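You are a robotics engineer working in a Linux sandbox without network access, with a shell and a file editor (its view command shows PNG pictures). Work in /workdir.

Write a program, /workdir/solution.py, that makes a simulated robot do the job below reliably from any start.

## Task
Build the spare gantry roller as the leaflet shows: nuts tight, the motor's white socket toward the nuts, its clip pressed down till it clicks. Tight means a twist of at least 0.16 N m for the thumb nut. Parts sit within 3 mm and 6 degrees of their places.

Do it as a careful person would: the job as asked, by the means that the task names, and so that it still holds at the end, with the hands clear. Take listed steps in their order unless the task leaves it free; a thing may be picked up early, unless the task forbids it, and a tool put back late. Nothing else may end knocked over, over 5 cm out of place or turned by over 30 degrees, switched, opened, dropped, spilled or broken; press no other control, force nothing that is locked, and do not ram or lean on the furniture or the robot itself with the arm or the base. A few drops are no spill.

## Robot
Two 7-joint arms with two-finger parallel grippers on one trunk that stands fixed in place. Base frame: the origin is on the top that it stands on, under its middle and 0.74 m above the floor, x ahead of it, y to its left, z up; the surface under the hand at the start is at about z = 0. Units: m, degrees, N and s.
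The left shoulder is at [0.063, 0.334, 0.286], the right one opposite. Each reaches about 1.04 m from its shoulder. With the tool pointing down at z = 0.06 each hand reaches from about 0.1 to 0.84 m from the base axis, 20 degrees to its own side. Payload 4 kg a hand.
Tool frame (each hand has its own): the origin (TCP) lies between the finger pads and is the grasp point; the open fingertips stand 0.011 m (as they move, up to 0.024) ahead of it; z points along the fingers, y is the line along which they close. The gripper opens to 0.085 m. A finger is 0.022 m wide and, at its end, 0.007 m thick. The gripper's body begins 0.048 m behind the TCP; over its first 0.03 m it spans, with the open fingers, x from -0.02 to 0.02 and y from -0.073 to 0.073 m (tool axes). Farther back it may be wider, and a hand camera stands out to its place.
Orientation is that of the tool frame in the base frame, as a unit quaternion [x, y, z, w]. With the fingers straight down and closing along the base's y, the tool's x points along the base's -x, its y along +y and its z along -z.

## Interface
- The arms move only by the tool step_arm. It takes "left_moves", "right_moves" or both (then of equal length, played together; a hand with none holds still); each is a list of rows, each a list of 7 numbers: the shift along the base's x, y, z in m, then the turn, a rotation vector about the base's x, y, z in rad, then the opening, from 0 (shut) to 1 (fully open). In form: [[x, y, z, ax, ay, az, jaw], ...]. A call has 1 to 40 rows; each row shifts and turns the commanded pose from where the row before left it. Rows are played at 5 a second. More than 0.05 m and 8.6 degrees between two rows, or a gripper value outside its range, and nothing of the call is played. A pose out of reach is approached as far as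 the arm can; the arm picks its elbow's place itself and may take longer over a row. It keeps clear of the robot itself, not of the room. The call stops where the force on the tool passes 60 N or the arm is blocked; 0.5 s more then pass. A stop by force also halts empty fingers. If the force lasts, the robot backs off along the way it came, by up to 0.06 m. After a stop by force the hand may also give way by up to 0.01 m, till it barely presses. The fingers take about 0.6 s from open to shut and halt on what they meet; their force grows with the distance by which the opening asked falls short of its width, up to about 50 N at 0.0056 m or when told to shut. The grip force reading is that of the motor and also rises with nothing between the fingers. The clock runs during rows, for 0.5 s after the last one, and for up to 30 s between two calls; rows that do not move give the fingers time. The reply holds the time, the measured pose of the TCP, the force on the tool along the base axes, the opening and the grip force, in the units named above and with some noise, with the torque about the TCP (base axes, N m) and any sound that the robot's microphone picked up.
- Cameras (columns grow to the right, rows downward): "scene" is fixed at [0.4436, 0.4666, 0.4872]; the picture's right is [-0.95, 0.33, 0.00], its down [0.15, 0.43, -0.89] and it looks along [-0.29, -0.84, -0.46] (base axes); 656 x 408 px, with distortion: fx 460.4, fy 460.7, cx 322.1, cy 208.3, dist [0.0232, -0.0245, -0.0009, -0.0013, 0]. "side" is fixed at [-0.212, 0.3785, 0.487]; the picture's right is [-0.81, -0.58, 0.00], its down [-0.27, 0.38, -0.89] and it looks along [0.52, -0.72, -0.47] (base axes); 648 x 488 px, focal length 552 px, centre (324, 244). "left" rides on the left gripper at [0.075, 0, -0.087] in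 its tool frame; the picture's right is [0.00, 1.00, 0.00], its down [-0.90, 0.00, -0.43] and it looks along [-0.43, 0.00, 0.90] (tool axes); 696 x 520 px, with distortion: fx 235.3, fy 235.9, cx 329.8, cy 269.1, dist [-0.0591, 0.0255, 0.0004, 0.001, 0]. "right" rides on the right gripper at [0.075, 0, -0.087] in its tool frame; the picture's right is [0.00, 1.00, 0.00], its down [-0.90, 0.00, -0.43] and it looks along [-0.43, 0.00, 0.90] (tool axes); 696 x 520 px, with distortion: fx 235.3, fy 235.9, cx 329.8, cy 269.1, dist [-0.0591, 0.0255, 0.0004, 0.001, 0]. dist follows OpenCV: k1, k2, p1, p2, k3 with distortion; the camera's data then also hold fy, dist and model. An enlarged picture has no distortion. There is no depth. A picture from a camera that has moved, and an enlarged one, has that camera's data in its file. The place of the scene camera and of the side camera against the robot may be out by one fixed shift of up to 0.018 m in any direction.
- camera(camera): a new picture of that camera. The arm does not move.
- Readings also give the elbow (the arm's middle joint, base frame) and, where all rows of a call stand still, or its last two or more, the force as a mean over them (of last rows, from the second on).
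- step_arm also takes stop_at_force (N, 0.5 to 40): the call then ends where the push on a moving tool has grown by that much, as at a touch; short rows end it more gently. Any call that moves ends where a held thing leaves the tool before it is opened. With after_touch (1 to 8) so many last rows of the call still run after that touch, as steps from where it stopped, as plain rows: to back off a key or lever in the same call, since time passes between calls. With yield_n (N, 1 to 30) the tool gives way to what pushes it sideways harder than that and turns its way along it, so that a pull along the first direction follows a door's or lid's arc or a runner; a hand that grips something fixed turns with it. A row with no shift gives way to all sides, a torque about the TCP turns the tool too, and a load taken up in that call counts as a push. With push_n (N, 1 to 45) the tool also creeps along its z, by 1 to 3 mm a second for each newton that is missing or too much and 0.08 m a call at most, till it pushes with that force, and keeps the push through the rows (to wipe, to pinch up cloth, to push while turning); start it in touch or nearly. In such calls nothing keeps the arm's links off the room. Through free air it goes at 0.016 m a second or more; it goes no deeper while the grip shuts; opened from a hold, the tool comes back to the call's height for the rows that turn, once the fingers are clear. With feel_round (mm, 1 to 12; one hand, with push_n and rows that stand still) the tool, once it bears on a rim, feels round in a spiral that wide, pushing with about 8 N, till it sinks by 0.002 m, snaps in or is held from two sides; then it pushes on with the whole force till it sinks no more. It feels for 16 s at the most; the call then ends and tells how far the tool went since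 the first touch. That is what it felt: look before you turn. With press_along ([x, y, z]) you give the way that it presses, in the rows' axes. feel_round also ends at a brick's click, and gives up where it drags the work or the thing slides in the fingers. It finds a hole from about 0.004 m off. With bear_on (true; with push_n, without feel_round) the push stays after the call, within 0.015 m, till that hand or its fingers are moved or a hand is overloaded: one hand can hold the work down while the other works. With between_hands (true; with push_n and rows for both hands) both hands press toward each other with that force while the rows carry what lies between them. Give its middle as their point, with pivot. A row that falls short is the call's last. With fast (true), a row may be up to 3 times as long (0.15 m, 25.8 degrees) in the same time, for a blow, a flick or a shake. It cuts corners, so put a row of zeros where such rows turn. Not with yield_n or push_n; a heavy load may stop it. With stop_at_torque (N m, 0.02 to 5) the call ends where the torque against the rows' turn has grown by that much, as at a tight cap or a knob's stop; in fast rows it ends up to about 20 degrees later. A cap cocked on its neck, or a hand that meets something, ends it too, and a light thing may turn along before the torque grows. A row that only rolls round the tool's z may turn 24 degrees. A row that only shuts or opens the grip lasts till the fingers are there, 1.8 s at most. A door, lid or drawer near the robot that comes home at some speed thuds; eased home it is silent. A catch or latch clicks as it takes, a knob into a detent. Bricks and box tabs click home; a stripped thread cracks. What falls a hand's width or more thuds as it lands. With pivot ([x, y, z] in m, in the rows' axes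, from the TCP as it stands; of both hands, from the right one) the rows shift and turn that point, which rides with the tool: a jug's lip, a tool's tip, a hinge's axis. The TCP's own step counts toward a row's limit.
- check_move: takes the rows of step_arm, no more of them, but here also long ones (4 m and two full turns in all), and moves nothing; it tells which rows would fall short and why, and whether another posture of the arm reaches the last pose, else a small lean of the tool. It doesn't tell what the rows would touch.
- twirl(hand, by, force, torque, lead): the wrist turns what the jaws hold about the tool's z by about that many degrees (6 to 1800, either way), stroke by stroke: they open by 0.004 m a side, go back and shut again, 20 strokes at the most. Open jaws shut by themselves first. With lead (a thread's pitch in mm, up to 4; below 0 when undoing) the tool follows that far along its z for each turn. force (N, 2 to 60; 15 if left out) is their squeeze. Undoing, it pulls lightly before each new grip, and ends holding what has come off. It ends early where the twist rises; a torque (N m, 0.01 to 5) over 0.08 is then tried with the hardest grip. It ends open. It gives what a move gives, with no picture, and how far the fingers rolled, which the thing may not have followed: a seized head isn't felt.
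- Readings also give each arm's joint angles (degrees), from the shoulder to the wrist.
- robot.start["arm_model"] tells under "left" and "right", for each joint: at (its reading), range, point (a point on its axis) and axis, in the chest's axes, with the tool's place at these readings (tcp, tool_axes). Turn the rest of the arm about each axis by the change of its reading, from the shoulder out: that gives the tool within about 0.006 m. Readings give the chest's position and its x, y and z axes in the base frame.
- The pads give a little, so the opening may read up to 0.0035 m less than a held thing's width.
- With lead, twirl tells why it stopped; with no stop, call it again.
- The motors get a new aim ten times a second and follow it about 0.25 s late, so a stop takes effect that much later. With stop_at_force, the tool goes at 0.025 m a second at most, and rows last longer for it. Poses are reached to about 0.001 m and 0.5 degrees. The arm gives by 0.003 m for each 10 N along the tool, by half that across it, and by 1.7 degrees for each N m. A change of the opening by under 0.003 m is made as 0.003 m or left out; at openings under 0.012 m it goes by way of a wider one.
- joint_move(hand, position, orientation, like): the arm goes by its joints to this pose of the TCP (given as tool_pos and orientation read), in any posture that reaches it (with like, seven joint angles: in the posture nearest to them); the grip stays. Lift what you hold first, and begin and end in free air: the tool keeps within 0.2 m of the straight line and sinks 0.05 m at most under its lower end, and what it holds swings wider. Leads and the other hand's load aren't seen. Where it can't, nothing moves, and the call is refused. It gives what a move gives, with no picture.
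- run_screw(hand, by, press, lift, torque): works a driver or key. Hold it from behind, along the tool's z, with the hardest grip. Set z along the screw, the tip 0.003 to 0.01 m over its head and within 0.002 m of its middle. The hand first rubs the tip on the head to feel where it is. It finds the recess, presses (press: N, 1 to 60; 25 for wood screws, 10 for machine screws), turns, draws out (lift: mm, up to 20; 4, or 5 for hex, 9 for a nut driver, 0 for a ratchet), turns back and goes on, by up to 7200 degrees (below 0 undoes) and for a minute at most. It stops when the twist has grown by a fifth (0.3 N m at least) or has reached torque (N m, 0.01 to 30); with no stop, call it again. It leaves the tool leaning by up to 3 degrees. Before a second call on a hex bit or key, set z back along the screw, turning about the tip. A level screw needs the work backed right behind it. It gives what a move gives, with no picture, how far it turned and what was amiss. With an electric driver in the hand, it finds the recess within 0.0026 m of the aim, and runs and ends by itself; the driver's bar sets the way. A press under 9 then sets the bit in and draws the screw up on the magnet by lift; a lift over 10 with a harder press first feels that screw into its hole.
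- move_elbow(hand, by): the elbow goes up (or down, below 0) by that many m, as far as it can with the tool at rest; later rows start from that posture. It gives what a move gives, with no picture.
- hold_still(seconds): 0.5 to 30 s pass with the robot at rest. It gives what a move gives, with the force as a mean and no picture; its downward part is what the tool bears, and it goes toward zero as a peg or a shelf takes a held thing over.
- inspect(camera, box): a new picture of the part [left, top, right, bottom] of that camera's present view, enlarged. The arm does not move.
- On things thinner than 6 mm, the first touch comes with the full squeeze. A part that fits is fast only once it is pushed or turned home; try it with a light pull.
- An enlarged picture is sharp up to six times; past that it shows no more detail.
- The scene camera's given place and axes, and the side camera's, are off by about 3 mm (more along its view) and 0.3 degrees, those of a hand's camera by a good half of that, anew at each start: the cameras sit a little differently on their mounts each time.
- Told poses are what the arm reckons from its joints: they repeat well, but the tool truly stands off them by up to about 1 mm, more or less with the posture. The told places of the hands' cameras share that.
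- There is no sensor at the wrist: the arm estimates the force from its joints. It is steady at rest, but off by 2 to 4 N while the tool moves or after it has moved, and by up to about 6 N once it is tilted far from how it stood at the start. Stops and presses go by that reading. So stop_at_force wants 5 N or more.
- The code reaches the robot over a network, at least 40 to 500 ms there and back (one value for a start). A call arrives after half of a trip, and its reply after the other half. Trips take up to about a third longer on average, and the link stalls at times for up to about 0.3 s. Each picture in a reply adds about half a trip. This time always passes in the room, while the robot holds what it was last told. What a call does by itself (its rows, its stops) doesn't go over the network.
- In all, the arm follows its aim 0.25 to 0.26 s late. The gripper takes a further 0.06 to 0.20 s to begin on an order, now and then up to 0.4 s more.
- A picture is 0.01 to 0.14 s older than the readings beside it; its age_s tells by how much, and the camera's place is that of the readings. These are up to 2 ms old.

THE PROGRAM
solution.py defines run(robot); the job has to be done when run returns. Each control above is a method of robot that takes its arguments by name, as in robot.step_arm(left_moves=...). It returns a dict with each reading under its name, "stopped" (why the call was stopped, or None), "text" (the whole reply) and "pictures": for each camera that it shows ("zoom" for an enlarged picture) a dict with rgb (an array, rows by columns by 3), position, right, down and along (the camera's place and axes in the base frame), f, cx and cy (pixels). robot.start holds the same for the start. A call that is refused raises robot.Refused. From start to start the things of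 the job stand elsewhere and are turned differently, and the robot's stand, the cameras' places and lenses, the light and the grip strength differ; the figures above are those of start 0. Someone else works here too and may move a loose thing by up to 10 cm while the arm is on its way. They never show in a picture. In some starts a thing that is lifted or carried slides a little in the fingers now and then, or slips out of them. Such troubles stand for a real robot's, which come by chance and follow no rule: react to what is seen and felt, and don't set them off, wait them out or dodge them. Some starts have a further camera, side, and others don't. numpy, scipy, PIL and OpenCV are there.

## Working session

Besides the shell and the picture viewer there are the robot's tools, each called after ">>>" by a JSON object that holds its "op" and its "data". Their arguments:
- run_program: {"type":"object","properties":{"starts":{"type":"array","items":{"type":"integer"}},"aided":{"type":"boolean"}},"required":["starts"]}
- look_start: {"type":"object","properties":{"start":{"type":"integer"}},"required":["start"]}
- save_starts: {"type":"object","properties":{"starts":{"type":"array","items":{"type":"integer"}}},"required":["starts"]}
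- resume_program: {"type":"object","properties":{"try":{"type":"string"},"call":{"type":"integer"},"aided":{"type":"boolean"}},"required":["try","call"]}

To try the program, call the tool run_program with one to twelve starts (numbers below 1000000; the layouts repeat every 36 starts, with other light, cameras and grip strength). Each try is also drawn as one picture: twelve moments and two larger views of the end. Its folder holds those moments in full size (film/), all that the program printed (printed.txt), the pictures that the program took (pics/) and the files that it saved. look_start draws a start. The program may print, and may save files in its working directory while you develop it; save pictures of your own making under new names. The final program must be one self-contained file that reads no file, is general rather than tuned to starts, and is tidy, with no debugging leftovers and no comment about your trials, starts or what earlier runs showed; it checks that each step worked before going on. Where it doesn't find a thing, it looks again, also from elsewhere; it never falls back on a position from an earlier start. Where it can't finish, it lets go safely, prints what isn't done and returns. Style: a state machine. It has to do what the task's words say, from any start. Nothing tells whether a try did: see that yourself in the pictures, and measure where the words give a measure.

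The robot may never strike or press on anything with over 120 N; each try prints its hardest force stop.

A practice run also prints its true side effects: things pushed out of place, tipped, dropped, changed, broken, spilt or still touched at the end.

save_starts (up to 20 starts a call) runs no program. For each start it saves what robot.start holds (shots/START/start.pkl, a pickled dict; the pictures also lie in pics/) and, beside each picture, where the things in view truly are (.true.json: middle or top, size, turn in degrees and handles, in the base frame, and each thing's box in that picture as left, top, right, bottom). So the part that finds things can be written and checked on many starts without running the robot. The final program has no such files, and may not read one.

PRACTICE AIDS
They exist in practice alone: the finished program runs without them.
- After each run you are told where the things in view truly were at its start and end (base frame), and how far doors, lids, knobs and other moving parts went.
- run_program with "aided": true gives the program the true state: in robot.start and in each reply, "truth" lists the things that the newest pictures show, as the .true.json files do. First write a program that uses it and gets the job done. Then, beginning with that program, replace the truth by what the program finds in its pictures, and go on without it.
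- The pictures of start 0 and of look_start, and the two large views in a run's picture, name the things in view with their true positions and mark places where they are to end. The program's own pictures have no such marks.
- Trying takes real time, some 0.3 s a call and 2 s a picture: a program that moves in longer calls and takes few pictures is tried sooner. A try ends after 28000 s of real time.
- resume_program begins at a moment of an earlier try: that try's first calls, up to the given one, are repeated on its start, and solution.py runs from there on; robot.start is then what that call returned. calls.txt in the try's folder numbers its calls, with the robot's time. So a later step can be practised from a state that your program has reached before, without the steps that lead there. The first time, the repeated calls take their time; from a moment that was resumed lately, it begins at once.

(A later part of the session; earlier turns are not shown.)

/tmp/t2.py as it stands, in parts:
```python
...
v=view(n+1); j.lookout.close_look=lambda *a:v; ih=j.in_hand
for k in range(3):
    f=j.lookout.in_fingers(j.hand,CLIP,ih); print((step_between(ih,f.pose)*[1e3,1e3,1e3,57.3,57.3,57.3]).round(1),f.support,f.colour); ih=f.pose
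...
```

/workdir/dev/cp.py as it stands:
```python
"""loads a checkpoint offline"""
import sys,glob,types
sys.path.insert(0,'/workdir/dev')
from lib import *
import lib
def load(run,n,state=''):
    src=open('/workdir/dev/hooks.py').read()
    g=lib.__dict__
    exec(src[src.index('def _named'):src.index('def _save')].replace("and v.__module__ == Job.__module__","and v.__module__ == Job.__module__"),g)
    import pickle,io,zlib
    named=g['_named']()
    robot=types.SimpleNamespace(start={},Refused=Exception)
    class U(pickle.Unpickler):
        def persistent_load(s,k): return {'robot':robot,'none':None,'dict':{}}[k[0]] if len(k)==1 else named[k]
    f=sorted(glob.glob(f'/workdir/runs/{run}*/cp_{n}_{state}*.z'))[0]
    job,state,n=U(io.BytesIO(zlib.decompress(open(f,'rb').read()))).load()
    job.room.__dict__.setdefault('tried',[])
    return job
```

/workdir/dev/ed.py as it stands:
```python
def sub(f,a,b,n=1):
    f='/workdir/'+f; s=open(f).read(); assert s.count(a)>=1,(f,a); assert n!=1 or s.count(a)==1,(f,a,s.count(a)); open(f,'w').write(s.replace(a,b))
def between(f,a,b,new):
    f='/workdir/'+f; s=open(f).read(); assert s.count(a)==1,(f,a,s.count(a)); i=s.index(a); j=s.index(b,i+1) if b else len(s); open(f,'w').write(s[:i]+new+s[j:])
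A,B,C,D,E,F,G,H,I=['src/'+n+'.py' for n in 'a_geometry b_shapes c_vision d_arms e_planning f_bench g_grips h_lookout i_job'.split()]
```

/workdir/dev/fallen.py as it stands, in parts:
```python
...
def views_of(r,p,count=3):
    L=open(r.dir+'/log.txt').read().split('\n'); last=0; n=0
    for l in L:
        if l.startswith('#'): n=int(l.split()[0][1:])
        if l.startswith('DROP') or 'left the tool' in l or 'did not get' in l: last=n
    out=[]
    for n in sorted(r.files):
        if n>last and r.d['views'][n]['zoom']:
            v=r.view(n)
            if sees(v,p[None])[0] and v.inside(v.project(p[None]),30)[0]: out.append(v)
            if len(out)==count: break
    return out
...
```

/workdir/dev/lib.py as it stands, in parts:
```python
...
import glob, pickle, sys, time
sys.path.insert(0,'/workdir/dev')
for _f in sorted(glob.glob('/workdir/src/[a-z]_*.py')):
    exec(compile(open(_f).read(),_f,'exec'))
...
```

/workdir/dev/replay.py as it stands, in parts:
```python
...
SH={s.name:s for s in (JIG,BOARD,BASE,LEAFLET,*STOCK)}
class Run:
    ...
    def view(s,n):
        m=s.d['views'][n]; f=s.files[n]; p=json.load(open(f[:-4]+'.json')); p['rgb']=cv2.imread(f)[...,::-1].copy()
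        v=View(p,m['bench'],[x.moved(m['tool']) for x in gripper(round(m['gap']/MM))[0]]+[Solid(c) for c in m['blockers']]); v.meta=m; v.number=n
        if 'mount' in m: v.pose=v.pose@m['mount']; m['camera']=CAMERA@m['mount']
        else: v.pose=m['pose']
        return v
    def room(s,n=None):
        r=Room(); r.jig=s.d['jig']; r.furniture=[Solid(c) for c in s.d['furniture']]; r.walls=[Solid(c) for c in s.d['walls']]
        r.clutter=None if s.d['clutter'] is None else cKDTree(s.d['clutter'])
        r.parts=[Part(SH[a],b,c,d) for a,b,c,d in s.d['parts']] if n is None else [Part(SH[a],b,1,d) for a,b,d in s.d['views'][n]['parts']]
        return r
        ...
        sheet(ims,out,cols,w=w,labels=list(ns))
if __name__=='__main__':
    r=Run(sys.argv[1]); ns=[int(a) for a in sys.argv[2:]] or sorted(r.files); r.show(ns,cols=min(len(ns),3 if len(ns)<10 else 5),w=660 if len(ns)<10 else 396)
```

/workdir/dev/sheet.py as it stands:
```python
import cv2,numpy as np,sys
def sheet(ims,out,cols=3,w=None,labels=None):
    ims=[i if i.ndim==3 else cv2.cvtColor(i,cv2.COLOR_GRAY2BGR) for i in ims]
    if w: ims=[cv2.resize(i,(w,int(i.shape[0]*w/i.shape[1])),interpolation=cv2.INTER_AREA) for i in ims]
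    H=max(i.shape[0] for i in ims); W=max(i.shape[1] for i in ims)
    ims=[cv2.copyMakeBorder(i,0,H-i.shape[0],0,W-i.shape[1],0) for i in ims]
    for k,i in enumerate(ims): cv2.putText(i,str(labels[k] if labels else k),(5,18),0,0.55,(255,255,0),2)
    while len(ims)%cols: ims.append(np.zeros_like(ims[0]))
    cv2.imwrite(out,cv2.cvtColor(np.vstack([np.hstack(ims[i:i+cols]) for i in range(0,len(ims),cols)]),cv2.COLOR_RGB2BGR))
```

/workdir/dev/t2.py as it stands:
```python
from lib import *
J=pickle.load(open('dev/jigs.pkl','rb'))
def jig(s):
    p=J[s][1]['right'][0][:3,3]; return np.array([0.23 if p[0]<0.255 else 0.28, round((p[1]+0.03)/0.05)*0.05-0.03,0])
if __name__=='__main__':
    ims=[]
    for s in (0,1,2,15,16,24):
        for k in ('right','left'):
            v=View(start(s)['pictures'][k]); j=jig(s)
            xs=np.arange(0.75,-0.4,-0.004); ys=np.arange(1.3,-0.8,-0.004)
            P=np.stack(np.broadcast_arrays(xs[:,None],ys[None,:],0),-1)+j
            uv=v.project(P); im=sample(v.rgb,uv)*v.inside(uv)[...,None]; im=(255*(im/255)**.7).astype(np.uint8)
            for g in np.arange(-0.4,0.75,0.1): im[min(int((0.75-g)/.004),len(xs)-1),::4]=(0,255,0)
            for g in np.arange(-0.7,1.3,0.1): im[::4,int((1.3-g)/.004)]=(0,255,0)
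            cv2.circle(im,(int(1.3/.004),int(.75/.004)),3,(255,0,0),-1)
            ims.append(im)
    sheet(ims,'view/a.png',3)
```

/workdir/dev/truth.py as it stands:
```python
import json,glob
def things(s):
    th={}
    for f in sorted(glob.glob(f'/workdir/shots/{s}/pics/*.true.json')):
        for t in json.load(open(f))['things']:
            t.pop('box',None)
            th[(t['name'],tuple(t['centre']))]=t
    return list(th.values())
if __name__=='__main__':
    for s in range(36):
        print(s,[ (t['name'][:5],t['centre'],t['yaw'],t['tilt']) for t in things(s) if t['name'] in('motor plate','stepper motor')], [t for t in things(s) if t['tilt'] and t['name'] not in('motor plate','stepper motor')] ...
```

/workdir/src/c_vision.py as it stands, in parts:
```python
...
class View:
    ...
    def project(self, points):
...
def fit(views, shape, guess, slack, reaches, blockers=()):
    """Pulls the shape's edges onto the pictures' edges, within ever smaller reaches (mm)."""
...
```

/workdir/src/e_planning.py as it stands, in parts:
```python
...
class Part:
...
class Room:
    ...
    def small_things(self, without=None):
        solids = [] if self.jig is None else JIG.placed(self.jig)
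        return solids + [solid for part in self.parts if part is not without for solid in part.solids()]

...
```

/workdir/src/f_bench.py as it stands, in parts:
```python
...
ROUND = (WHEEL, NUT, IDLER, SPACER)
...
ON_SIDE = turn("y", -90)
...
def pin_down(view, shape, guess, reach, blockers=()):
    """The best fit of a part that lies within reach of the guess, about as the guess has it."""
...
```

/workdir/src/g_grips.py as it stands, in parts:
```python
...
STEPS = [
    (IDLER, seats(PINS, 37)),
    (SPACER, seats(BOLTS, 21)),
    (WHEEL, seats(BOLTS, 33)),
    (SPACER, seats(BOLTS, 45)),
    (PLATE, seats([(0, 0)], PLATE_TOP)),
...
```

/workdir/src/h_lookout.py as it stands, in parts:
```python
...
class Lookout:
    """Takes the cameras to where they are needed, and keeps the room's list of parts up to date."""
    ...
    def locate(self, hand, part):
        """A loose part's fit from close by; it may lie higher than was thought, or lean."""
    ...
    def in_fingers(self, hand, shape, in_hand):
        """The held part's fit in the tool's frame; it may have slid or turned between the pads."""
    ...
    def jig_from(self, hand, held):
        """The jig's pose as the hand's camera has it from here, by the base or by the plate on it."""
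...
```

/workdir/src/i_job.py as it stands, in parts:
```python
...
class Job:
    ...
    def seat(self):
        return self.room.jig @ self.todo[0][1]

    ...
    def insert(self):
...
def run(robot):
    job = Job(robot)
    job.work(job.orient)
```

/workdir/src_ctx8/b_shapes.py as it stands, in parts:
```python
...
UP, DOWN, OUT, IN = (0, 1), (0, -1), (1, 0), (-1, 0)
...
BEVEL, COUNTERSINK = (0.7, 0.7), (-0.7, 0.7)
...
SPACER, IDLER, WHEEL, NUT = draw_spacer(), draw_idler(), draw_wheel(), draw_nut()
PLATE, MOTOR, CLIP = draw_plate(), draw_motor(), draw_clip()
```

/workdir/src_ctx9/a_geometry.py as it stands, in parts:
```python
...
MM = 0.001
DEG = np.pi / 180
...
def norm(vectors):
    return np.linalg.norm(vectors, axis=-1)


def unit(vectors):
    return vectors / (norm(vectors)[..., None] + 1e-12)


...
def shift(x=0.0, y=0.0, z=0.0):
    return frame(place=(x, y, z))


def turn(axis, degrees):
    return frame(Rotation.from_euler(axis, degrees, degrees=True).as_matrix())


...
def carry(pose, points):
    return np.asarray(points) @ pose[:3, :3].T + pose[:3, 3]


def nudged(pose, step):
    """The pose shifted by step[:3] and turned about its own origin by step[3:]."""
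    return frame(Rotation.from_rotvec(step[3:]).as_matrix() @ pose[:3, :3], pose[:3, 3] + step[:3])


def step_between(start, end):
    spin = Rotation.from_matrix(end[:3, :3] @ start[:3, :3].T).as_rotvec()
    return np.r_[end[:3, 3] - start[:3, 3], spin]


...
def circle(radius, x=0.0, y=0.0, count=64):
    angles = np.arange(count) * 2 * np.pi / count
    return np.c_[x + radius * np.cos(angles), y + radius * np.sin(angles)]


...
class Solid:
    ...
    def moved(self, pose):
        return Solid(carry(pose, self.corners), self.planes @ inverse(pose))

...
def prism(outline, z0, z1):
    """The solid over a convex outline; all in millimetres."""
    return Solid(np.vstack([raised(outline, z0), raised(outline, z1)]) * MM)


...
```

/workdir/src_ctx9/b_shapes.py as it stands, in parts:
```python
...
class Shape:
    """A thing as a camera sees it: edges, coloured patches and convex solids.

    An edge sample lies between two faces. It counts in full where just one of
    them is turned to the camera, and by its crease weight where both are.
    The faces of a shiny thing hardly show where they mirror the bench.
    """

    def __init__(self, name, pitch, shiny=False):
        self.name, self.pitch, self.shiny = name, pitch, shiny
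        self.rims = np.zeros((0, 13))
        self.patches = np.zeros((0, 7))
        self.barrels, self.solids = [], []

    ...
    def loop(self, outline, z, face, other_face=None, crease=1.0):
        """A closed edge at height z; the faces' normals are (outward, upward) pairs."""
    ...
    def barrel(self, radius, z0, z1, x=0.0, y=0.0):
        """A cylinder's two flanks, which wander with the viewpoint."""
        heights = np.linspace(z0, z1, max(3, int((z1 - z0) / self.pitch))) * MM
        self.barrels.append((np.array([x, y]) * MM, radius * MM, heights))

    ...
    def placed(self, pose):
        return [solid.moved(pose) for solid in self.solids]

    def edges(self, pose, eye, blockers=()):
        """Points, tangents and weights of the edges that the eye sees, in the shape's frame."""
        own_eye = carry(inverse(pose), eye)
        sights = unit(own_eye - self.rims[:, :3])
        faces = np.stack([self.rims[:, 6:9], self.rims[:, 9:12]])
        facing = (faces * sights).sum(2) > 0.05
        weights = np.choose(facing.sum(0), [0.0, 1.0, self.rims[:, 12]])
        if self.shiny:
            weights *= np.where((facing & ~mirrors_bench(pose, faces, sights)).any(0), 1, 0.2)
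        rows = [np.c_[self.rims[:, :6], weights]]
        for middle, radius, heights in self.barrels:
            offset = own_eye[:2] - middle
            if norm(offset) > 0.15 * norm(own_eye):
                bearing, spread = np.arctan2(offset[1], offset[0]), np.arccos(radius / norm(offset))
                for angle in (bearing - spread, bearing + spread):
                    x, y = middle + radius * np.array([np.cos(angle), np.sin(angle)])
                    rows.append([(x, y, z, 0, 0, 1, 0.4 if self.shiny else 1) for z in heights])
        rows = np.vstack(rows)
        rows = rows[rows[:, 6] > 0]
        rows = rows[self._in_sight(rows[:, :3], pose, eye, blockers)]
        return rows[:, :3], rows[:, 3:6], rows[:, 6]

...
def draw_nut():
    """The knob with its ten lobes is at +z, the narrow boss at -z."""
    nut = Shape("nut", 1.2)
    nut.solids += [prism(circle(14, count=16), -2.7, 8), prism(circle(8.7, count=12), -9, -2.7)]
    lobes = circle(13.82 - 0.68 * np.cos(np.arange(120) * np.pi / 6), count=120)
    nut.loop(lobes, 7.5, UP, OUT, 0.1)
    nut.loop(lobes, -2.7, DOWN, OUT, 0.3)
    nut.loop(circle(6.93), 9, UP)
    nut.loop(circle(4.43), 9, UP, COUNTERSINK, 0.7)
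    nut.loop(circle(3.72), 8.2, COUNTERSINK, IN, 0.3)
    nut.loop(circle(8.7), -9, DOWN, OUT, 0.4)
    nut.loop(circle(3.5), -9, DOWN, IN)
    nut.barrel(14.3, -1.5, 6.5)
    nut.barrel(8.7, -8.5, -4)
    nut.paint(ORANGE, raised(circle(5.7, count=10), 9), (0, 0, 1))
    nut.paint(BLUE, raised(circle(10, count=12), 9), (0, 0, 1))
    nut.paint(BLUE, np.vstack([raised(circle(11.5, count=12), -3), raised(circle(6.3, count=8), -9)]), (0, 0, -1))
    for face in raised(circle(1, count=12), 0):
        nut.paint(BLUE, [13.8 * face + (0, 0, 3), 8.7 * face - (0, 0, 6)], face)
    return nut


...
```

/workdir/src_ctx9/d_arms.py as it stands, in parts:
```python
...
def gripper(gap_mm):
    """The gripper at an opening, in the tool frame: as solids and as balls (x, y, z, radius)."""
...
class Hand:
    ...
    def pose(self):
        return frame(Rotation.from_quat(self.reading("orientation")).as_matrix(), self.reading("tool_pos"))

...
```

View /workdir/view/a.png

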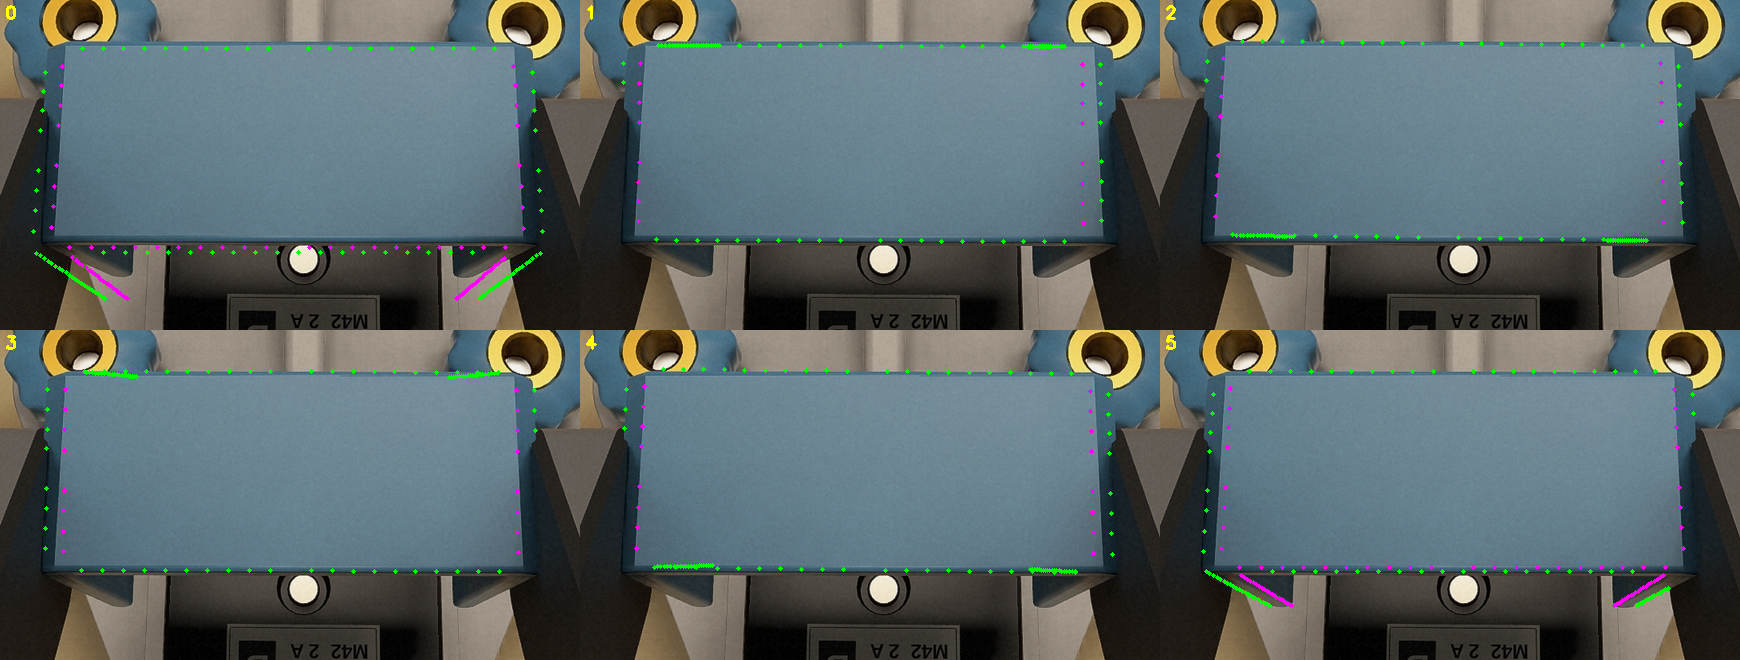

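```bash
cd /workdir; cat > dev/regress.py <<'E'
"""re-runs locate / in_fingers / shows_seated / jig_from on saved pictures; usage: regress.py OUT.pkl kinds run..."""
from replay import *
import types,re
U=np.array([1e3,1e3,1e3,57.3,57.3,57.3])
def cases(r):
    n=0
    for l in open(r.dir+'/log.txt'):
        w=l.split()
        if l.startswith('#') and w[4] in('inspect','camera'): n=int(w[0][1:])
        if w and w[0] in('held','locate','on_seat','seat') and n in r.files: yield n,w[0],l.strip()
def redo(r,n,kind,l):
    v=r.view(n); room=r.room(n); room.jig=v.meta['jig']; w=l.split()
    hand=types.SimpleNamespace(pose=v.meta['tool'],camera=v.meta['camera'],solids=lambda T:[x.moved(T) for x in gripper(round(v.meta['gap']/MM))[0]])
    L=Lookout.__new__(Lookout); L.close_look=lambda *a:v; L.room=room
    fs=[f for f in r.d['fits'] if n in f[0]]
    if kind=='held':
        sh=SH[w[1]]; ih=fs[27][2]; f=L.in_fingers(hand,sh,ih); return sh.name,step_between(ih,f.pose)*U,f.support,f.score
    if kind=='locate':
        sh=SH[w[1]]; p=min((p for p in room.parts if p.shape is sh and not p.seated),key=lambda p:norm(p.pose[:3,3]-fs[0][2][:3,3]))
        f=L.locate(hand,p); return sh.name,step_between(p.pose,f.pose)*U,f.support,f.score
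    if kind=='on_seat':
        sh=SH[w[1]]; seat=min((room.jig@s for a,S in STEPS if a is sh for s in S),key=lambda s:norm(s[:3,3]-fs[0][2][:3,3]))
        p=min((p for p in room.parts if p.shape is sh and not p.seated),key=lambda p:norm(p.pose[:3,3]-seat[:3,3]),default=Part(sh,seat))
        f=pin_down(v,sh,seat,.003,room.small_things(p)); return sh.name,step_between(seat,f.pose)*U*(1,1,1,1,1,sh not in ROUND),f.support,f.score
    if kind=='seat':
        k=[f for f in r.d['fits'] if n-1 in f[0]]
        held=SH[k[-1][1]].placed(hand.pose@k[-1][3]) if k else []
        T=L.jig_from(hand,held); return 'jig',step_between(room.jig,T)*U,1.0*(T is not room.jig),1
if __name__=='__main__':
    if sys.argv[1]=='cmp':
        a,b=(pickle.load(open(f,'rb')) for f in sys.argv[2:4]); groups={}
        for k in a:
            if k in b: groups.setdefault((k[2],a[k][0]),[]).append((k,a[k],b[k]))
        for g,rows in sorted(groups.items()):
            A,B=(np.array([x[i][3] for x in rows]) for i in (1,2)); D=np.array([abs(x[1][1]-x[2][1]) for x in rows])
            print(g,len(rows),'score p5/50 %s -> %s'%(np.percentile(A,(5,50)).round(2),np.percentile(B,(5,50)).round(2)),'shift p90',np.percentile(D,90,axis=0).round(1))
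            for k,x,y in rows:
                d=abs(x[1]-y[1])
                if d[:2].max()>.8 or d[2]>2 or d[3:5].max()>4 or (x[3]>.5)!=(y[3]>.5): print('    ',k[0][:3]+k[0][9:],k[1],x[1].round(1),'%.2f'%x[3],'->',y[1].round(1),'%.2f'%y[3])
    else:
        out={}
        for name in sys.argv[3:]:
            r=Run(name)
            for n,kind,l in cases(r):
                if kind in sys.argv[2].split(','):
                    try: out[name,n,kind]=redo(r,n,kind,l)
                    except Exception as e: print(name,n,kind,repr(e))
        pickle.dump(out,open(sys.argv[1],'wb'))
E
sed -i "s#glob.glob('/workdir/src/#glob.glob('/workdir/'+__import__('os').environ.get('SRC','src')+'/#" dev/lib.py; ls runs/0{26,27,28,30}*/dump.pkl
cat > /tmp/e.py <<'E'
import sys; sys.path.insert(0,'/workdir/dev')
from ed import *
sub(B,'''        rows = rows[rows[:, 6] > 0]
''','''        rows[:, 6] *= norm(np.cross(rows[:, 3:6], unit(own_eye - rows[:, :3])))
        rows = rows[rows[:, 6] > 0]
''')
sub(B,'''    them is turned to the camera, and by its crease weight where both are.
''','''    them is turned to the camera, by its crease weight where both are, and
    less as it is foreshortened.
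''')
E
python /tmp/e.py
R="$(ls runs/0{26,27,28}*/dump.pkl runs/030_start{67,59,50}/dump.pkl | cut -d/ -f2)"; export OMP_NUM_THREADS=1 OPENBLAS_NUM_THREADS=1
time (SRC=src_ctx8 python dev/regress.py /tmp/old.pkl held,locate,on_seat,seat $R & python dev/regress.py /tmp/new.pkl held,locate,on_seat,seat $R; wait); python dev/regress.py cmp /tmp/old.pkl /tmp/new.pkl
```

```text
runs/026_start19/dump.pkl
runs/027_start26/dump.pkl
runs/027_start6/dump.pkl
runs/028_start17/dump.pkl
runs/028_start24/dump.pkl
runs/028_start25/dump.pkl
runs/028_start5/dump.pkl
runs/030_start37/dump.pkl
runs/030_start50/dump.pkl
runs/030_start53/dump.pkl
runs/030_start59/dump.pkl
runs/030_start67/dump.pkl
runs/030_start68/dump.pkl
runs/030_start69/dump.pkl
runs/030_start72/dump.pkl
('held', 'clip') 17 score p5/50 [0.66 0.74] -> [0.67 0.75] shift p90 [0.4 0.  0.1 0.  0.8 0. ]
     03067 498 [-0.4 -0.  -0.2  0.2 -0.1 -0.1] 0.63 -> [-0.7  0.1  3.2  0.6  1.5  0.2] 0.65
('held', 'idler') 20 score p5/50 [0.72 0.8 ] -> [0.46 0.56] shift p90 [0.1 0.  0.1 0.  0.1 0. ]
     02619 58 [ 0.7  0.1 -0.7  0.   0.  -0. ] 0.81 -> [ 0.7  0.1 -0.7  0.   0.  -0. ] 0.49
     0276 74 [-0.8  0.1  0.5  0.3  0.6  0. ] 0.75 -> [-0.8  0.1  0.5  0.2  0.6  0. ] 0.45
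     02825 34 [-2.1 -0.1  0.9  0.  -1.6 -0. ] 0.80 -> [-2.2 -0.1  1.1  0.  -1.8 -0. ] 0.46
('held', 'motor') 8 score p5/50 [0.71 0.8 ] -> [0.72 0.81] shift p90 [0.1 0.  0.3 0.1 0.3 0. ]
('held', 'nut') 30 score p5/50 [0.67 0.74] -> [0.66 0.72] shift p90 [1.5 0.  1.8 0.4 1.6 0. ]
     02619 304 [-0.4  0.1  0.8  0.2 -0.  -0. ] 0.75 -> [-1.8  0.2  2.4 -0.  -1.5  0. ] 0.74
     02619 317 [-0.2 -0.   0.3  0.3  0.1  0. ] 0.83 -> [-1.7 -0.   2.1  0.1 -1.5 -0. ] 0.80
     02619 336 [-1.6  0.1  1.1  0.  -0.6 -0. ] 0.73 -> [-3.2  0.1  3.  -0.  -2.2  0. ] 0.70
     02619 351 [ 0.  -0.  -0.2  0.   0.2  0. ] 0.76 -> [-1.5 -0.1  1.5 -0.  -1.4  0. ] 0.73
     02619 371 [-3.   0.1  4.4 -1.7 -1.   1.7] 0.44 -> [-1.4  0.1  1.7  0.2  0.2 -0.2] 0.60
     02619 383 [-0.8 -0.   0.1 -0.2 -0.1  0. ] 0.81 -> [-2.  -0.   1.6 -0.2 -1.4  0. ] 0.78
     02726 195 [-0.3 -0.   0.4  0.   0.   0. ] 0.74 -> [-1.7 -0.   2.1  0.1 -1.5 -0. ] 0.74
     02726 208 [-0.2  0.   0.4  0.   0.1  0. ] 0.77 -> [-1.7  0.   2.  -0.  -1.6  0. ] 0.74
     02726 221 [-0.1  0.   0.8 -0.3 -0.2  0. ] 0.72 -> [-1.5  0.   2.5 -0.2 -1.7  0. ] 0.71
     0276 210 [-1.2  0.1  0.9  0.1 -0.4 -0. ] 0.71 -> [-2.6  0.1  2.6  0.  -1.9 -0. ] 0.72
     0276 215 [-0.   0.  -3.3 -0.1 -0.4 -0. ] 0.70 -> [-1.5  0.  -1.6 -0.3 -1.9 -0. ] 0.71
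     0276 228 [-0.1  0.1  0.9 -0.2  0.2 -0. ] 0.76 -> [-1.4  0.2  2.4 -0.1 -1.1  0. ] 0.72
     0276 241 [-0.2  0.1  1.2  0.   0.1  0. ] 0.68 -> [-1.7  0.1  2.9 -0.2 -1.5  0. ] 0.67
     02824 186 [-1.3  0.2  0.7 -0.3 -0.1  0. ] 0.73 -> [-2.8  0.1  2.3 -0.4 -1.6  0. ] 0.73
     02824 249 [-0.8 -0.   0.8 -0.1 -0.   0. ] 0.78 -> [-2.3  0.   2.6 -0.2 -1.7  0. ] 0.73
     02824 315 [-0.5  0.1  0.4  0.3 -0.3 -0. ] 0.77 -> [-2.   0.1  2.1  0.2 -1.8 -0. ] 0.75
     02825 195 [-0.9 -0.1  0.2 -0.3 -0.3  0. ] 0.69 -> [-2.1 -0.1  1.5 -0.7 -1.7  0. ] 0.67
     02825 257 [-0.8 -0.2  0.5  0.4  0.1  0. ] 0.70 -> [-2.2 -0.2  2.1  0.1 -1.6 -0. ] 0.67
     02825 319 [-0.9 -0.2  0.7 -0.   0.2 -0. ] 0.76 -> [-2.4 -0.2  2.5 -0.  -1.3  0. ] 0.74
     02825 340 [-0.3  0.1  0.5 -0.  -0.1  0. ] 0.75 -> [-1.8  0.1  2.2 -0.  -1.6  0. ] 0.74
     0285 193 [-0.3 -0.2  0.1 -0.1  0.  -0. ] 0.73 -> [-1.6 -0.2  1.5 -0.3 -1.4  0. ] 0.70
     0285 245 [-0.6 -0.2 -0.3 -0.2 -0.5  0. ] 0.74 -> [-2.  -0.1  1.3 -0.9 -2.2  0. ] 0.71
     0285 307 [-0.3 -0.2 -0.4 -0.1 -0.2  0. ] 0.71 -> [-1.7 -0.2  1.1 -0.4 -1.6  0. ] 0.70
     03059 303 [ 0.8  0.  -2.8  0.   0.7  0. ] 0.75 -> [-0.8  0.  -1.  -0.1 -0.8  0. ] 0.76
     03059 369 [-0.5 -0.2  0.6  0.2  0.   0. ] 0.70 -> [-2.  -0.1  2.3 -0.  -1.5  0. ] 0.71
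     03067 273 [-1.1 -0.   0.5  0.1 -0.1 -0. ] 0.76 -> [-2.6 -0.   2.2 -0.  -1.6  0. ] 0.73
     03067 311 [-0.5  0.   0.4 -0.1 -0.5  0. ] 0.66 -> [-2.   0.   2.1  0.1 -2.  -0. ] 0.66
     03067 354 [-0.2 -0.1  0.7 -0.1 -0.1  0. ] 0.72 -> [-1.5 -0.1  2.2 -0.2 -1.5  0. ] 0.71
('held', 'plate') 9 score p5/50 [0.71 0.8 ] -> [0.7 0.8] shift p90 [0. 0. 0. 0. 0. 0.]
('held', 'spacer') 63 score p5/50 [0.31 0.46] -> [0.32 0.47] shift p90 [0.1 0.  0.2 0.  0.1 0. ]
     0285 57 [ 0.2 -0.3 -0.2  0.   0.4  0. ] 0.49 -> [ 0.3 -0.3 -0.3  0.   0.4  0. ] 0.50
     03050 117 [ 0.1  0.2  0.1 -0.1  0.2  0. ] 0.49 -> [ 0.1  0.2  0.  -0.1  0.2  0. ] 0.50
     03059 222 [-1.   0.   2.2 -0.2 -0.   0.1] 0.45 -> [-1.1  0.   2.4 -0.1 -0.   0.1] 0.52
('held', 'wheel') 30 score p5/50 [0.64 0.84] -> [0.65 0.85] shift p90 [0.1 0.  0.1 0.  0.1 0. ]
('locate', 'clip') 15 score p5/50 [0.69 0.83] -> [0.7  0.86] shift p90 [0.4 0.1 0.1 0.1 0.1 0. ]
     02726 317 [-1.5  0.6  0.5 -0.2  0.1  0.1] 0.80 -> [-0.3  0.6  0.5 -0.2  0.1  0.1] 0.89
('locate', 'idler') 22 score p5/50 [0.79 0.86] -> [0.82 0.9 ] shift p90 [0.3 0.3 0.6 0.5 0.5 0. ]
('locate', 'motor') 9 score p5/50 [0.66 0.78] -> [0.67 0.79] shift p90 [0. 0. 0. 0. 0. 0.]
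('locate', 'nut') 34 score p5/50 [0.58 0.82] -> [0.6  0.79] shift p90 [0.5 0.6 1.1 0.8 0.7 0. ]
     02619 364 [ 0.5  0.  -0.9  0.3 -0.  -0. ] 0.74 -> [ 0.4  1.8 -2.   1.   0.  -0. ] 0.67
     03059 578 [-9.5  0.   0.1 -1.  -0.   0.8] 0.13 -> [  -8.2    5.7   -0.1   -0.     0.2 -179.5] 0.13
     03059 599 [ 0.6  0.2 -1.8  0.6  0.4 -0.5] 0.50 -> [-0.3  0.2 -0.   0.5  0.3 -1.8] 0.85
('locate', 'plate') 11 score p5/50 [0.73 0.87] -> [0.73 0.87] shift p90 [0. 0. 0. 0. 0. 0.]
('locate', 'spacer') 83 score p5/50 [0.57 0.83] -> [0.67 0.86] shift p90 [0.  0.  0.1 0.  0.  0.2]
     02619 219 [ 1.  -0.   0.3  0.   0.   0.6] 0.45 -> [   0.9   -0.     0.3   -0.4    0.2 -179.6] 0.52
     03050 418 [ 0.7 -2.5 -0.9  0.3 -0.6 -0.7] 0.57 -> [ 0.2 -1.6 -0.6  0.3 -0.6 -0.2] 0.83
('locate', 'wheel') 36 score p5/50 [0.8  0.84] -> [0.79 0.84] shift p90 [0. 0. 0. 0. 0. 0.]
('on_seat', 'clip') 11 score p5/50 [0.4  0.74] -> [0.39 0.74] shift p90 [0.4 0.4 0.5 0.2 0.3 0.2]
('on_seat', 'idler') 20 score p5/50 [0.81 0.87] -> [0.86 0.88] shift p90 [0.2 0.4 0.8 0.7 0.3 0. ]
('on_seat', 'motor') 7 score p5/50 [0.77 0.8 ] -> [0.82 0.86] shift p90 [0.2 0.1 0.1 0.1 0.2 0. ]
('on_seat', 'nut') 13 score p5/50 [0.64 0.82] -> [0.61 0.77] shift p90 [0.5 0.5 0.9 0.6 0.6 0. ]
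('on_seat', 'plate') 8 score p5/50 [0.74 0.84] -> [0.74 0.84] shift p90 [0. 0. 0. 0. 0. 0.]
('on_seat', 'spacer') 58 score p5/50 [0.67 0.8 ] -> [0.66 0.79] shift p90 [0.1 0.1 0.2 0.  0.  0. ]
('on_seat', 'wheel') 30 score p5/50 [0.82 0.85] -> [0.82 0.85] shift p90 [0. 0. 0. 0. 0. 0.]
('seat', 'jig') 157 score p5/50 [1. 1.] -> [1. 1.] shift p90 [0.1 0.1 0.1 0.1 0.1 0. ]
real	1m31.800s
user	2m51.780s
sys	0m3.955s
```

```bash
cd /workdir; awk '/^def draw_nut/,/^def draw_plate/' src_ctx8/b_shapes.py; python - <<'E'
import pickle,numpy as np
for f in ('old','new'):
    a=pickle.load(open(f'/tmp/{f}.pkl','rb'))
    print(f,np.sort([v[2] for k,v in a.items() if k[2]=='held' and v[0]=='idler']).round(2))
    for kind in ('locate','on_seat'): print(kind,np.median([v[1] for k,v in a.items() if k[2]==kind and v[0]=='nut'],axis=0).round(1))
E
```

```text
def draw_nut():
    """The knob with its ten lobes is at +z, the narrow boss at -z."""
    nut = Shape("nut", 1.2)
    nut.solids += [prism(circle(14, count=16), -1.5, 8), prism(circle(9, count=12), -9, -1.5)]
    lobes = circle(13.82 - 0.68 * np.cos(np.arange(120) * np.pi / 6), count=120)
    nut.loop(lobes, 7.5, UP, OUT, 0.1)
    nut.loop(lobes, -1.5, DOWN, OUT, 0.1)
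    nut.loop(circle(9), -9, DOWN, OUT, 0.2)
    draw_both_ends(nut, 9, [(6.93, 0, UP, UP, 1), (4.43, 0, UP, COUNTERSINK, 0.7), (3.72, 0.8, COUNTERSINK, IN, 0.3)],
                   [(ORANGE, 5.7)])
    nut.paint(BLUE, raised(circle(10, count=12), 9), (0, 0, 1))
    nut.paint(BLUE, raised(circle(11.5, count=12), -2), (0, 0, -1))
    for face in raised(circle(1, count=8), 0):
        nut.paint(BLUE, [13.8 * face + (0, 0, 3)], face)
    return nut


def draw_plate():
old [0.73 0.75 0.77 0.77 0.78 0.78 0.79 0.8  0.8  0.8  0.8  0.81 0.81 0.82
 0.82 0.82 0.83 0.83 0.84 0.86]
locate [ 0.4  0.  -0.7  0.1  0.   0. ]
on_seat [ 0.3  0.4 -0.4 -0.1  0.1  0. ]
new [0.69 0.71 0.73 0.73 0.73 0.73 0.75 0.76 0.76 0.76 0.77 0.77 0.78 0.79
 0.79 0.8  0.81 0.82 0.84 0.86]
locate [ 0.2  0.2 -1.5  0.5  0.2  0. ]
on_seat [ 0.1  0.9 -1.2  0.4  0.5  0. ]
```

```bash
cd /workdir; cat > /tmp/t3.py <<'E'
import sys; sys.path.insert(0,'/workdir/dev')
from regress import *
from fallen import views_of
base=NUT.rims.copy(); 
runs=[Run(n) for n in ('027_start26','028_start24','028_start5','030_start67')]
C=[(r,n,k,l) for r in runs for n,k,l in cases(r) if k!='seat' and l.split()[1]=='nut']
r=Run('030_start59'); p=np.array((405,-135,14))*MM; V=views_of(r,p,6)
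def variant(zl,w,rb,rlow=0):
    nut=Shape('nut',1.2)
    lobes = circle(13.82 - 0.68 * np.cos(np.arange(120) * np.pi / 6), count=120)
    nut.loop(lobes, 7.5, UP, OUT, 0.1); nut.loop(lobes*(1-rlow), zl, DOWN, OUT, w)
    nut.loop(circle(6.93), 9, UP); nut.loop(circle(4.43), 9, UP, COUNTERSINK, 0.7); nut.loop(circle(3.72), 8.2, COUNTERSINK, IN, 0.3)
    nut.loop(circle(8.7), -9, DOWN, OUT, 0.4); nut.loop(circle(3.5), -9, DOWN, IN)
    if rb: nut.barrel(rb,-1.5,6.5)
    nut.barrel(8.7,-8.5,-4)
    NUT.rims,NUT.barrels=nut.rims,nut.barrels
    out={}
    for c in C: a=redo(*c); out.setdefault(c[2],[]).append(np.r_[a[1][[0,1,2,4]],a[3]])
    ly=[pin_down(v,NUT,shift(*p)@ON_SIDE,.004) for v in V]
    print(zl,w,rb,rlow,{k:np.median(v,0).round(2).tolist() for k,v in out.items()},np.round([f.score for f in ly],2),flush=True)
for a in ((-2.7,.3,14.3),(-2.7,.3,0),(-1.5,.3,14.3),(-1.5,.1,0),(-2,.3,0),(-2,.3,14.3)): variant(*a)
E
python /tmp/t3.py
```

```text
-2.7 0.3 14.3 0 {'locate': [0.13, 0.07, -1.34, 0.24, 0.81], 'held': [-1.69, -0.0, 2.12, -1.62, 0.72], 'on_seat': [0.12, 0.5, -1.15, 0.44, 0.77]} [0.75 0.73 0.82 0.74 0.55 0.45]
-2.7 0.3 0 0 {'locate': [0.13, 0.07, -1.33, 0.26, 0.83], 'held': [-1.67, -0.01, 2.11, -1.6, 0.72], 'on_seat': [0.1, 0.48, -1.15, 0.48, 0.78]} [0.75 0.74 0.81 0.72 0.55 0.44]
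-1.5 0.3 14.3 0 {'locate': [0.25, 0.02, -0.67, 0.07, 0.81], 'held': [-0.39, -0.01, 0.44, -0.21, 0.76], 'on_seat': [0.24, 0.37, -0.37, 0.08, 0.82]} [0.71 0.68 0.76 0.69 0.53 0.45]
-1.5 0.1 0 0 {'locate': [0.24, 0.02, -0.67, 0.07, 0.83], 'held': [-0.39, -0.02, 0.44, -0.18, 0.77], 'on_seat': [0.23, 0.37, -0.37, 0.13, 0.83]} [0.74 0.71 0.78 0.7  0.53 0.43]
-2 0.3 0 0 {'locate': [0.13, 0.09, -1.15, 0.21, 0.83], 'held': [-0.91, -0.01, 1.15, -0.75, 0.77], 'on_seat': [0.09, 0.36, -0.87, 0.31, 0.82]} [0.73 0.72 0.76 0.67 0.55 0.45]
-2 0.3 14.3 0 {'locate': [0.13, 0.09, -1.14, 0.19, 0.82], 'held': [-0.92, -0.01, 1.14, -0.78, 0.76], 'on_seat': [0.09, 0.37, -0.85, 0.28, 0.81]} [0.74 0.72 0.77 0.69 0.55 0.47]
```

```bash
cd /workdir; cat > /tmp/e.py <<'E'
import sys; sys.path.insert(0,'/workdir/dev')
from ed import *
sub(B,"nut.loop(lobes, -2.7, DOWN, OUT, 0.3)","nut.loop(lobes, -1.5, DOWN, OUT, 0.1)")
sub(B,"    nut.barrel(14.3, -1.5, 6.5)\n","")
sub(B,"count=16), -2.7, 8), prism(circle(8.7, count=12), -9, -2.7)]","count=16), -2, 8), prism(circle(8.7, count=12), -9, -2)]")
E
python /tmp/e.py; python /tmp/t2.py | tail -12; cat > /tmp/t4.py <<'E'
import sys; sys.path.insert(0,'/workdir/dev')
from regress import *
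ims=[];lab=[]
for name in ('026_start19','027_start26','027_start6','028_start24','028_start25','028_start5','030_start67'):
    r=Run(name)
    for n,k,l in cases(r):
        if k=='held' and 'clip' in l and r.d['views'][n]['tool'][2,3]>.14:
            a=redo(r,n,k,l); v=r.view(n); ih=[f for f in r.d['fits'] if n in f[0]][27][2]; T=v.meta['tool']@nudged(ih,a[1]/U)
            v.pose=v.meta['tool']@v.meta['camera']
            im=v.rgb.copy(); P,_,w=CLIP.edges(T,v.eye,v.blockers)
            for u,q in zip(v.project(carry(T,P)),w): cv2.circle(im,tuple(map(int,u)),3,(0,255,0) if q>.7 else (255,0,255),-1)
            ims.append(im); lab.append('%s %s %.2f'%(name[9:],a[1][[0,2,4]].round(1),a[2]))
sheet(ims,'/workdir/view/a.png',4,w=420,labels=lab)
E
python /tmp/t4.py
```

```text
[1.4 0.1 3.4 0.2 2.5 0.1] 0.6928483848022664 1.0
[-0.5  0.   0.5  0.1 -0.2  0.1] 0.7233804318225775 1.0
[-2.   0.1  2.2  0.4 -0.3  0.4] 0.7800694743577364 1.0
0.79 [-1.1 -0.1  6.1 -0.8  2.  -0.4] edges 74.0
0.74 [11.3  0.1 10.9  0.1 16.5  0.2] edges 66.0
0.74 [ 3.6 -0.1  9.8 -0.9  8.8 -0.3] edges 64.0
0.72 [5.5 0.1 7.4 0.2 9.  0.2] edges 65.0
0.71 [ 0.9  0.   3.9 -0.3  2.3 -0.1] edges 75.0
0.70 [-2.2  0.2  4.8  0.7 -0.   0.6] edges 74.0
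0.68 [ 1.9 -0.1  5.3 -0.3  4.2 -0.1] edges 74.0
0.61 [-0.6 -0.1  2.3 -0.2 -0.3 -0.1] edges 75.0
0.61 [10.1 -0.1 12.9 -1.  16.5  0. ] edges 65.0
```

View /workdir/view/a.png

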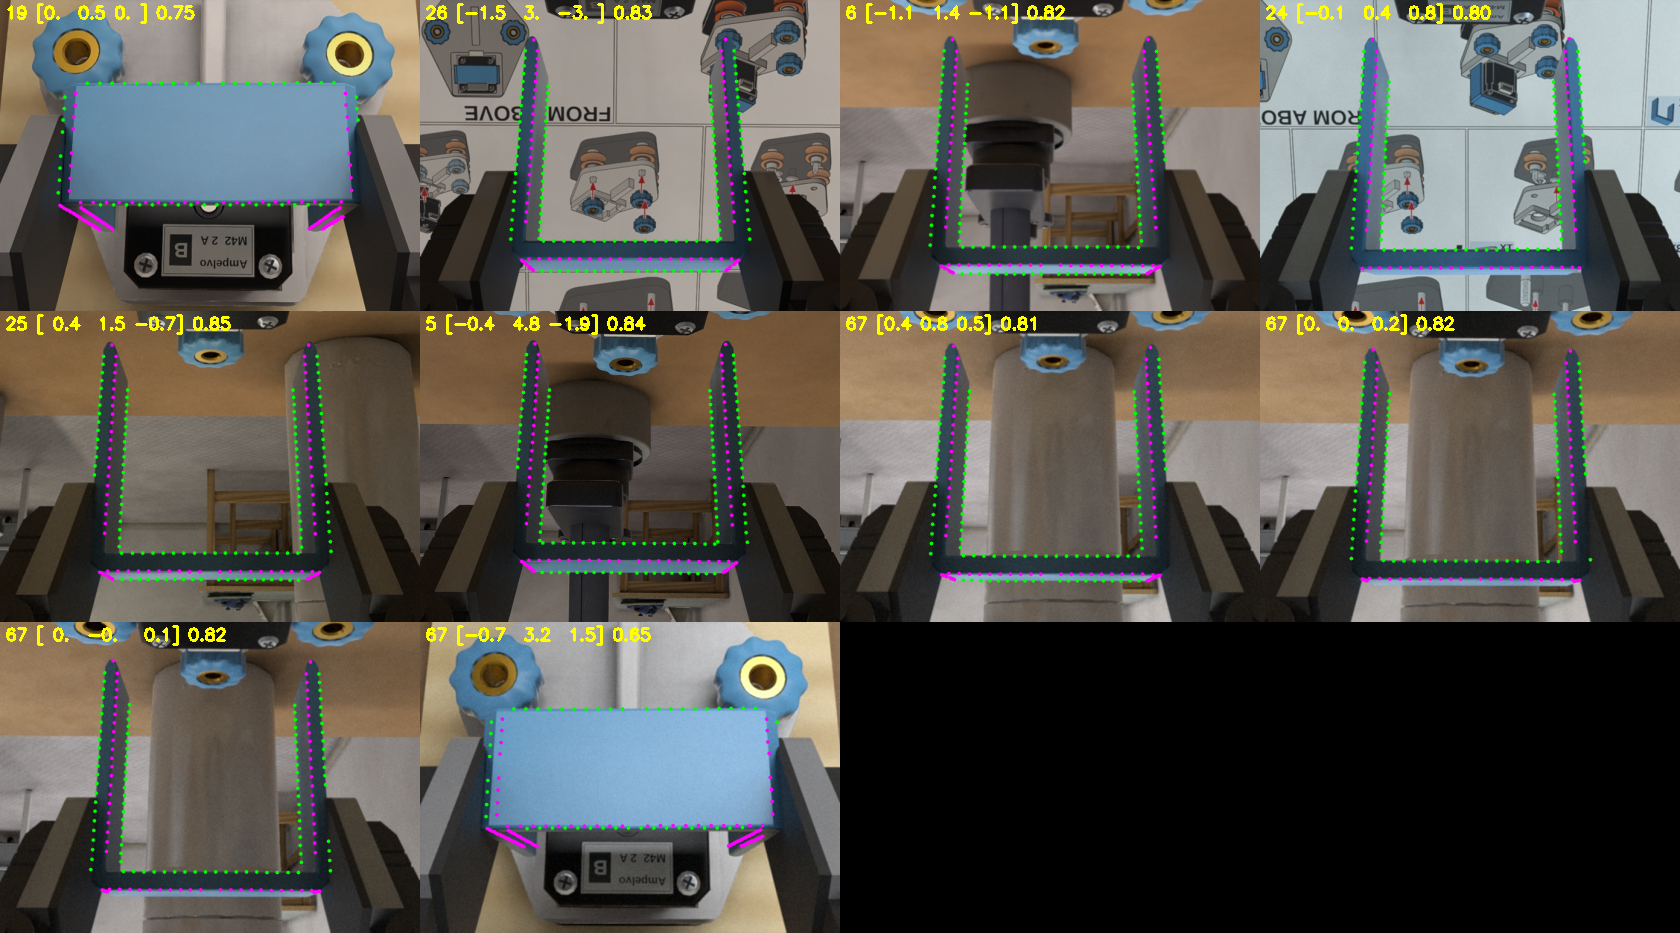

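```bash
cd /workdir; cat > /tmp/t5.py <<'E'
exec(open('/tmp/t2.py').read().split('for k in range(3)')[0])
from regress import *
cs=[(v,j.in_hand)]
for name,n in (('030_start67',498),('026_start19',None)):
    r=Run(name); n=n or [n for n,k,l in cases(r) if k=='held' and 'clip' in l][-1]
    w=r.view(n); w.pose=w.meta['camera']; w.blockers=gripper(50)[0]; cs.append((w,[f for f in r.d['fits'] if n in f[0]][27][2]))
ims=[]
for w,ih in cs:
  for py,px,pz in ((.2,.6,.4),(.5,.6,.4),(.5,2,1.5)):
    play = np.array([4 * MM, py * MM, 4 * MM, px * DEG, 8 * DEG, pz * DEG]); res=[]
    for x,z,lean in itertools.product((-3.5,0,3.5),(-2,1,6),(-8,0,8)):
        T=shift(x * MM, 0, z * MM) @ shift(z=0.015) @ turn("y", lean) @ shift(z=-0.015)@ih
        f=fit([w],CLIP,T,play,(2.5,1.5,1)); f=fit([w],CLIP,f.pose,play,(1.2,.8,.6,.4)); d=step_between(ih,f.pose)*U
        if not any(norm(d-e)<1.5 and s>f.score for s,e,_ in res): res=[a for a in res if norm(a[1]-d)>1.5]+[(f.score,d,f)]
    res.sort(key=lambda a:-a[0]); print(py,px,' | '.join('%.2f %s'%(s,d.round(1)) for s,d,_ in res[:3]))
  T=res[0][2].pose; im=w.rgb.copy(); P,_,q=CLIP.edges(T,w.eye,w.blockers)
  for u in w.project(carry(T,P)): cv2.circle(im,tuple(map(int,u)),1,(0,255,0),-1)
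  im=(255*(im/255)**.6).astype(np.uint8); ims.append(cv2.resize(np.hstack([im[110:400,80:200],im[110:400,500:620]]),None,fx=2.4,fy=2.4))
sheet(ims,'/workdir/view/a.png',3)
E
python /tmp/t5.py
```

```text
350 350
0.2 0.6 0.00 [-7.8  0.  -6.1  0.  -8.   0. ] | 0.00 [-3.5  0.  -2.   0.   0.   0. ] | 0.00 [1.3 0.  1.4 0.  8.  0. ]
0.5 0.6 0.00 [-7.8  0.  -6.1  0.  -8.   0. ] | 0.00 [-3.5  0.  -2.   0.   0.   0. ] | 0.00 [1.3 0.  1.4 0.  8.  0. ]
0.5 2 0.00 [-7.8  0.  -6.1  0.  -8.   0. ] | 0.00 [-3.5  0.  -2.   0.   0.   0. ] | 0.00 [1.3 0.  1.4 0.  8.  0. ]
0.2 0.6 0.71 [3.8 0.  5.8 0.3 7.5 0. ] | 0.69 [-1.8  0.1  0.9  0.4 -1.   0.1] | 0.67 [-0.2  0.1  2.7  0.4  1.7  0.1]
0.5 0.6 0.71 [ 3.7  0.1  5.8  0.3  7.5 -0. ] | 0.69 [-1.8  0.1  1.   0.4 -1.   0.1] | 0.67 [-0.2  0.2  2.7  0.3  1.7  0. ]
0.5 2 0.71 [ 3.7 -0.   5.8  0.4  7.5  0. ] | 0.69 [-1.8  0.   1.   0.5 -1.   0.1] | 0.68 [ 2.2  0.1  7.6 -0.9  7.  -0.7]
0.2 0.6 0.75 [ 4.1 -0.   6.8 -0.1  7.7 -0.1] | 0.69 [2.6 0.2 8.6 0.8 7.3 0.6] | 0.68 [-0.7  0.1  1.   0.4 -0.5  0.1]
0.5 0.6 0.73 [ 4.3  0.1  6.4 -0.1  7.7  0. ] | 0.69 [2.6 0.7 8.6 0.3 7.3 0.2] | 0.68 [-0.4  0.1  0.8  0.3 -0.2 -0. ]
0.5 2 0.73 [ 4.1 -0.   6.7 -0.1  7.7 -0.1] | 0.69 [-2.2  0.1  2.3  1.5 -1.2  0.7] | 0.68 [-0.4  0.1  0.8  0.3 -0.2  0. ]
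```

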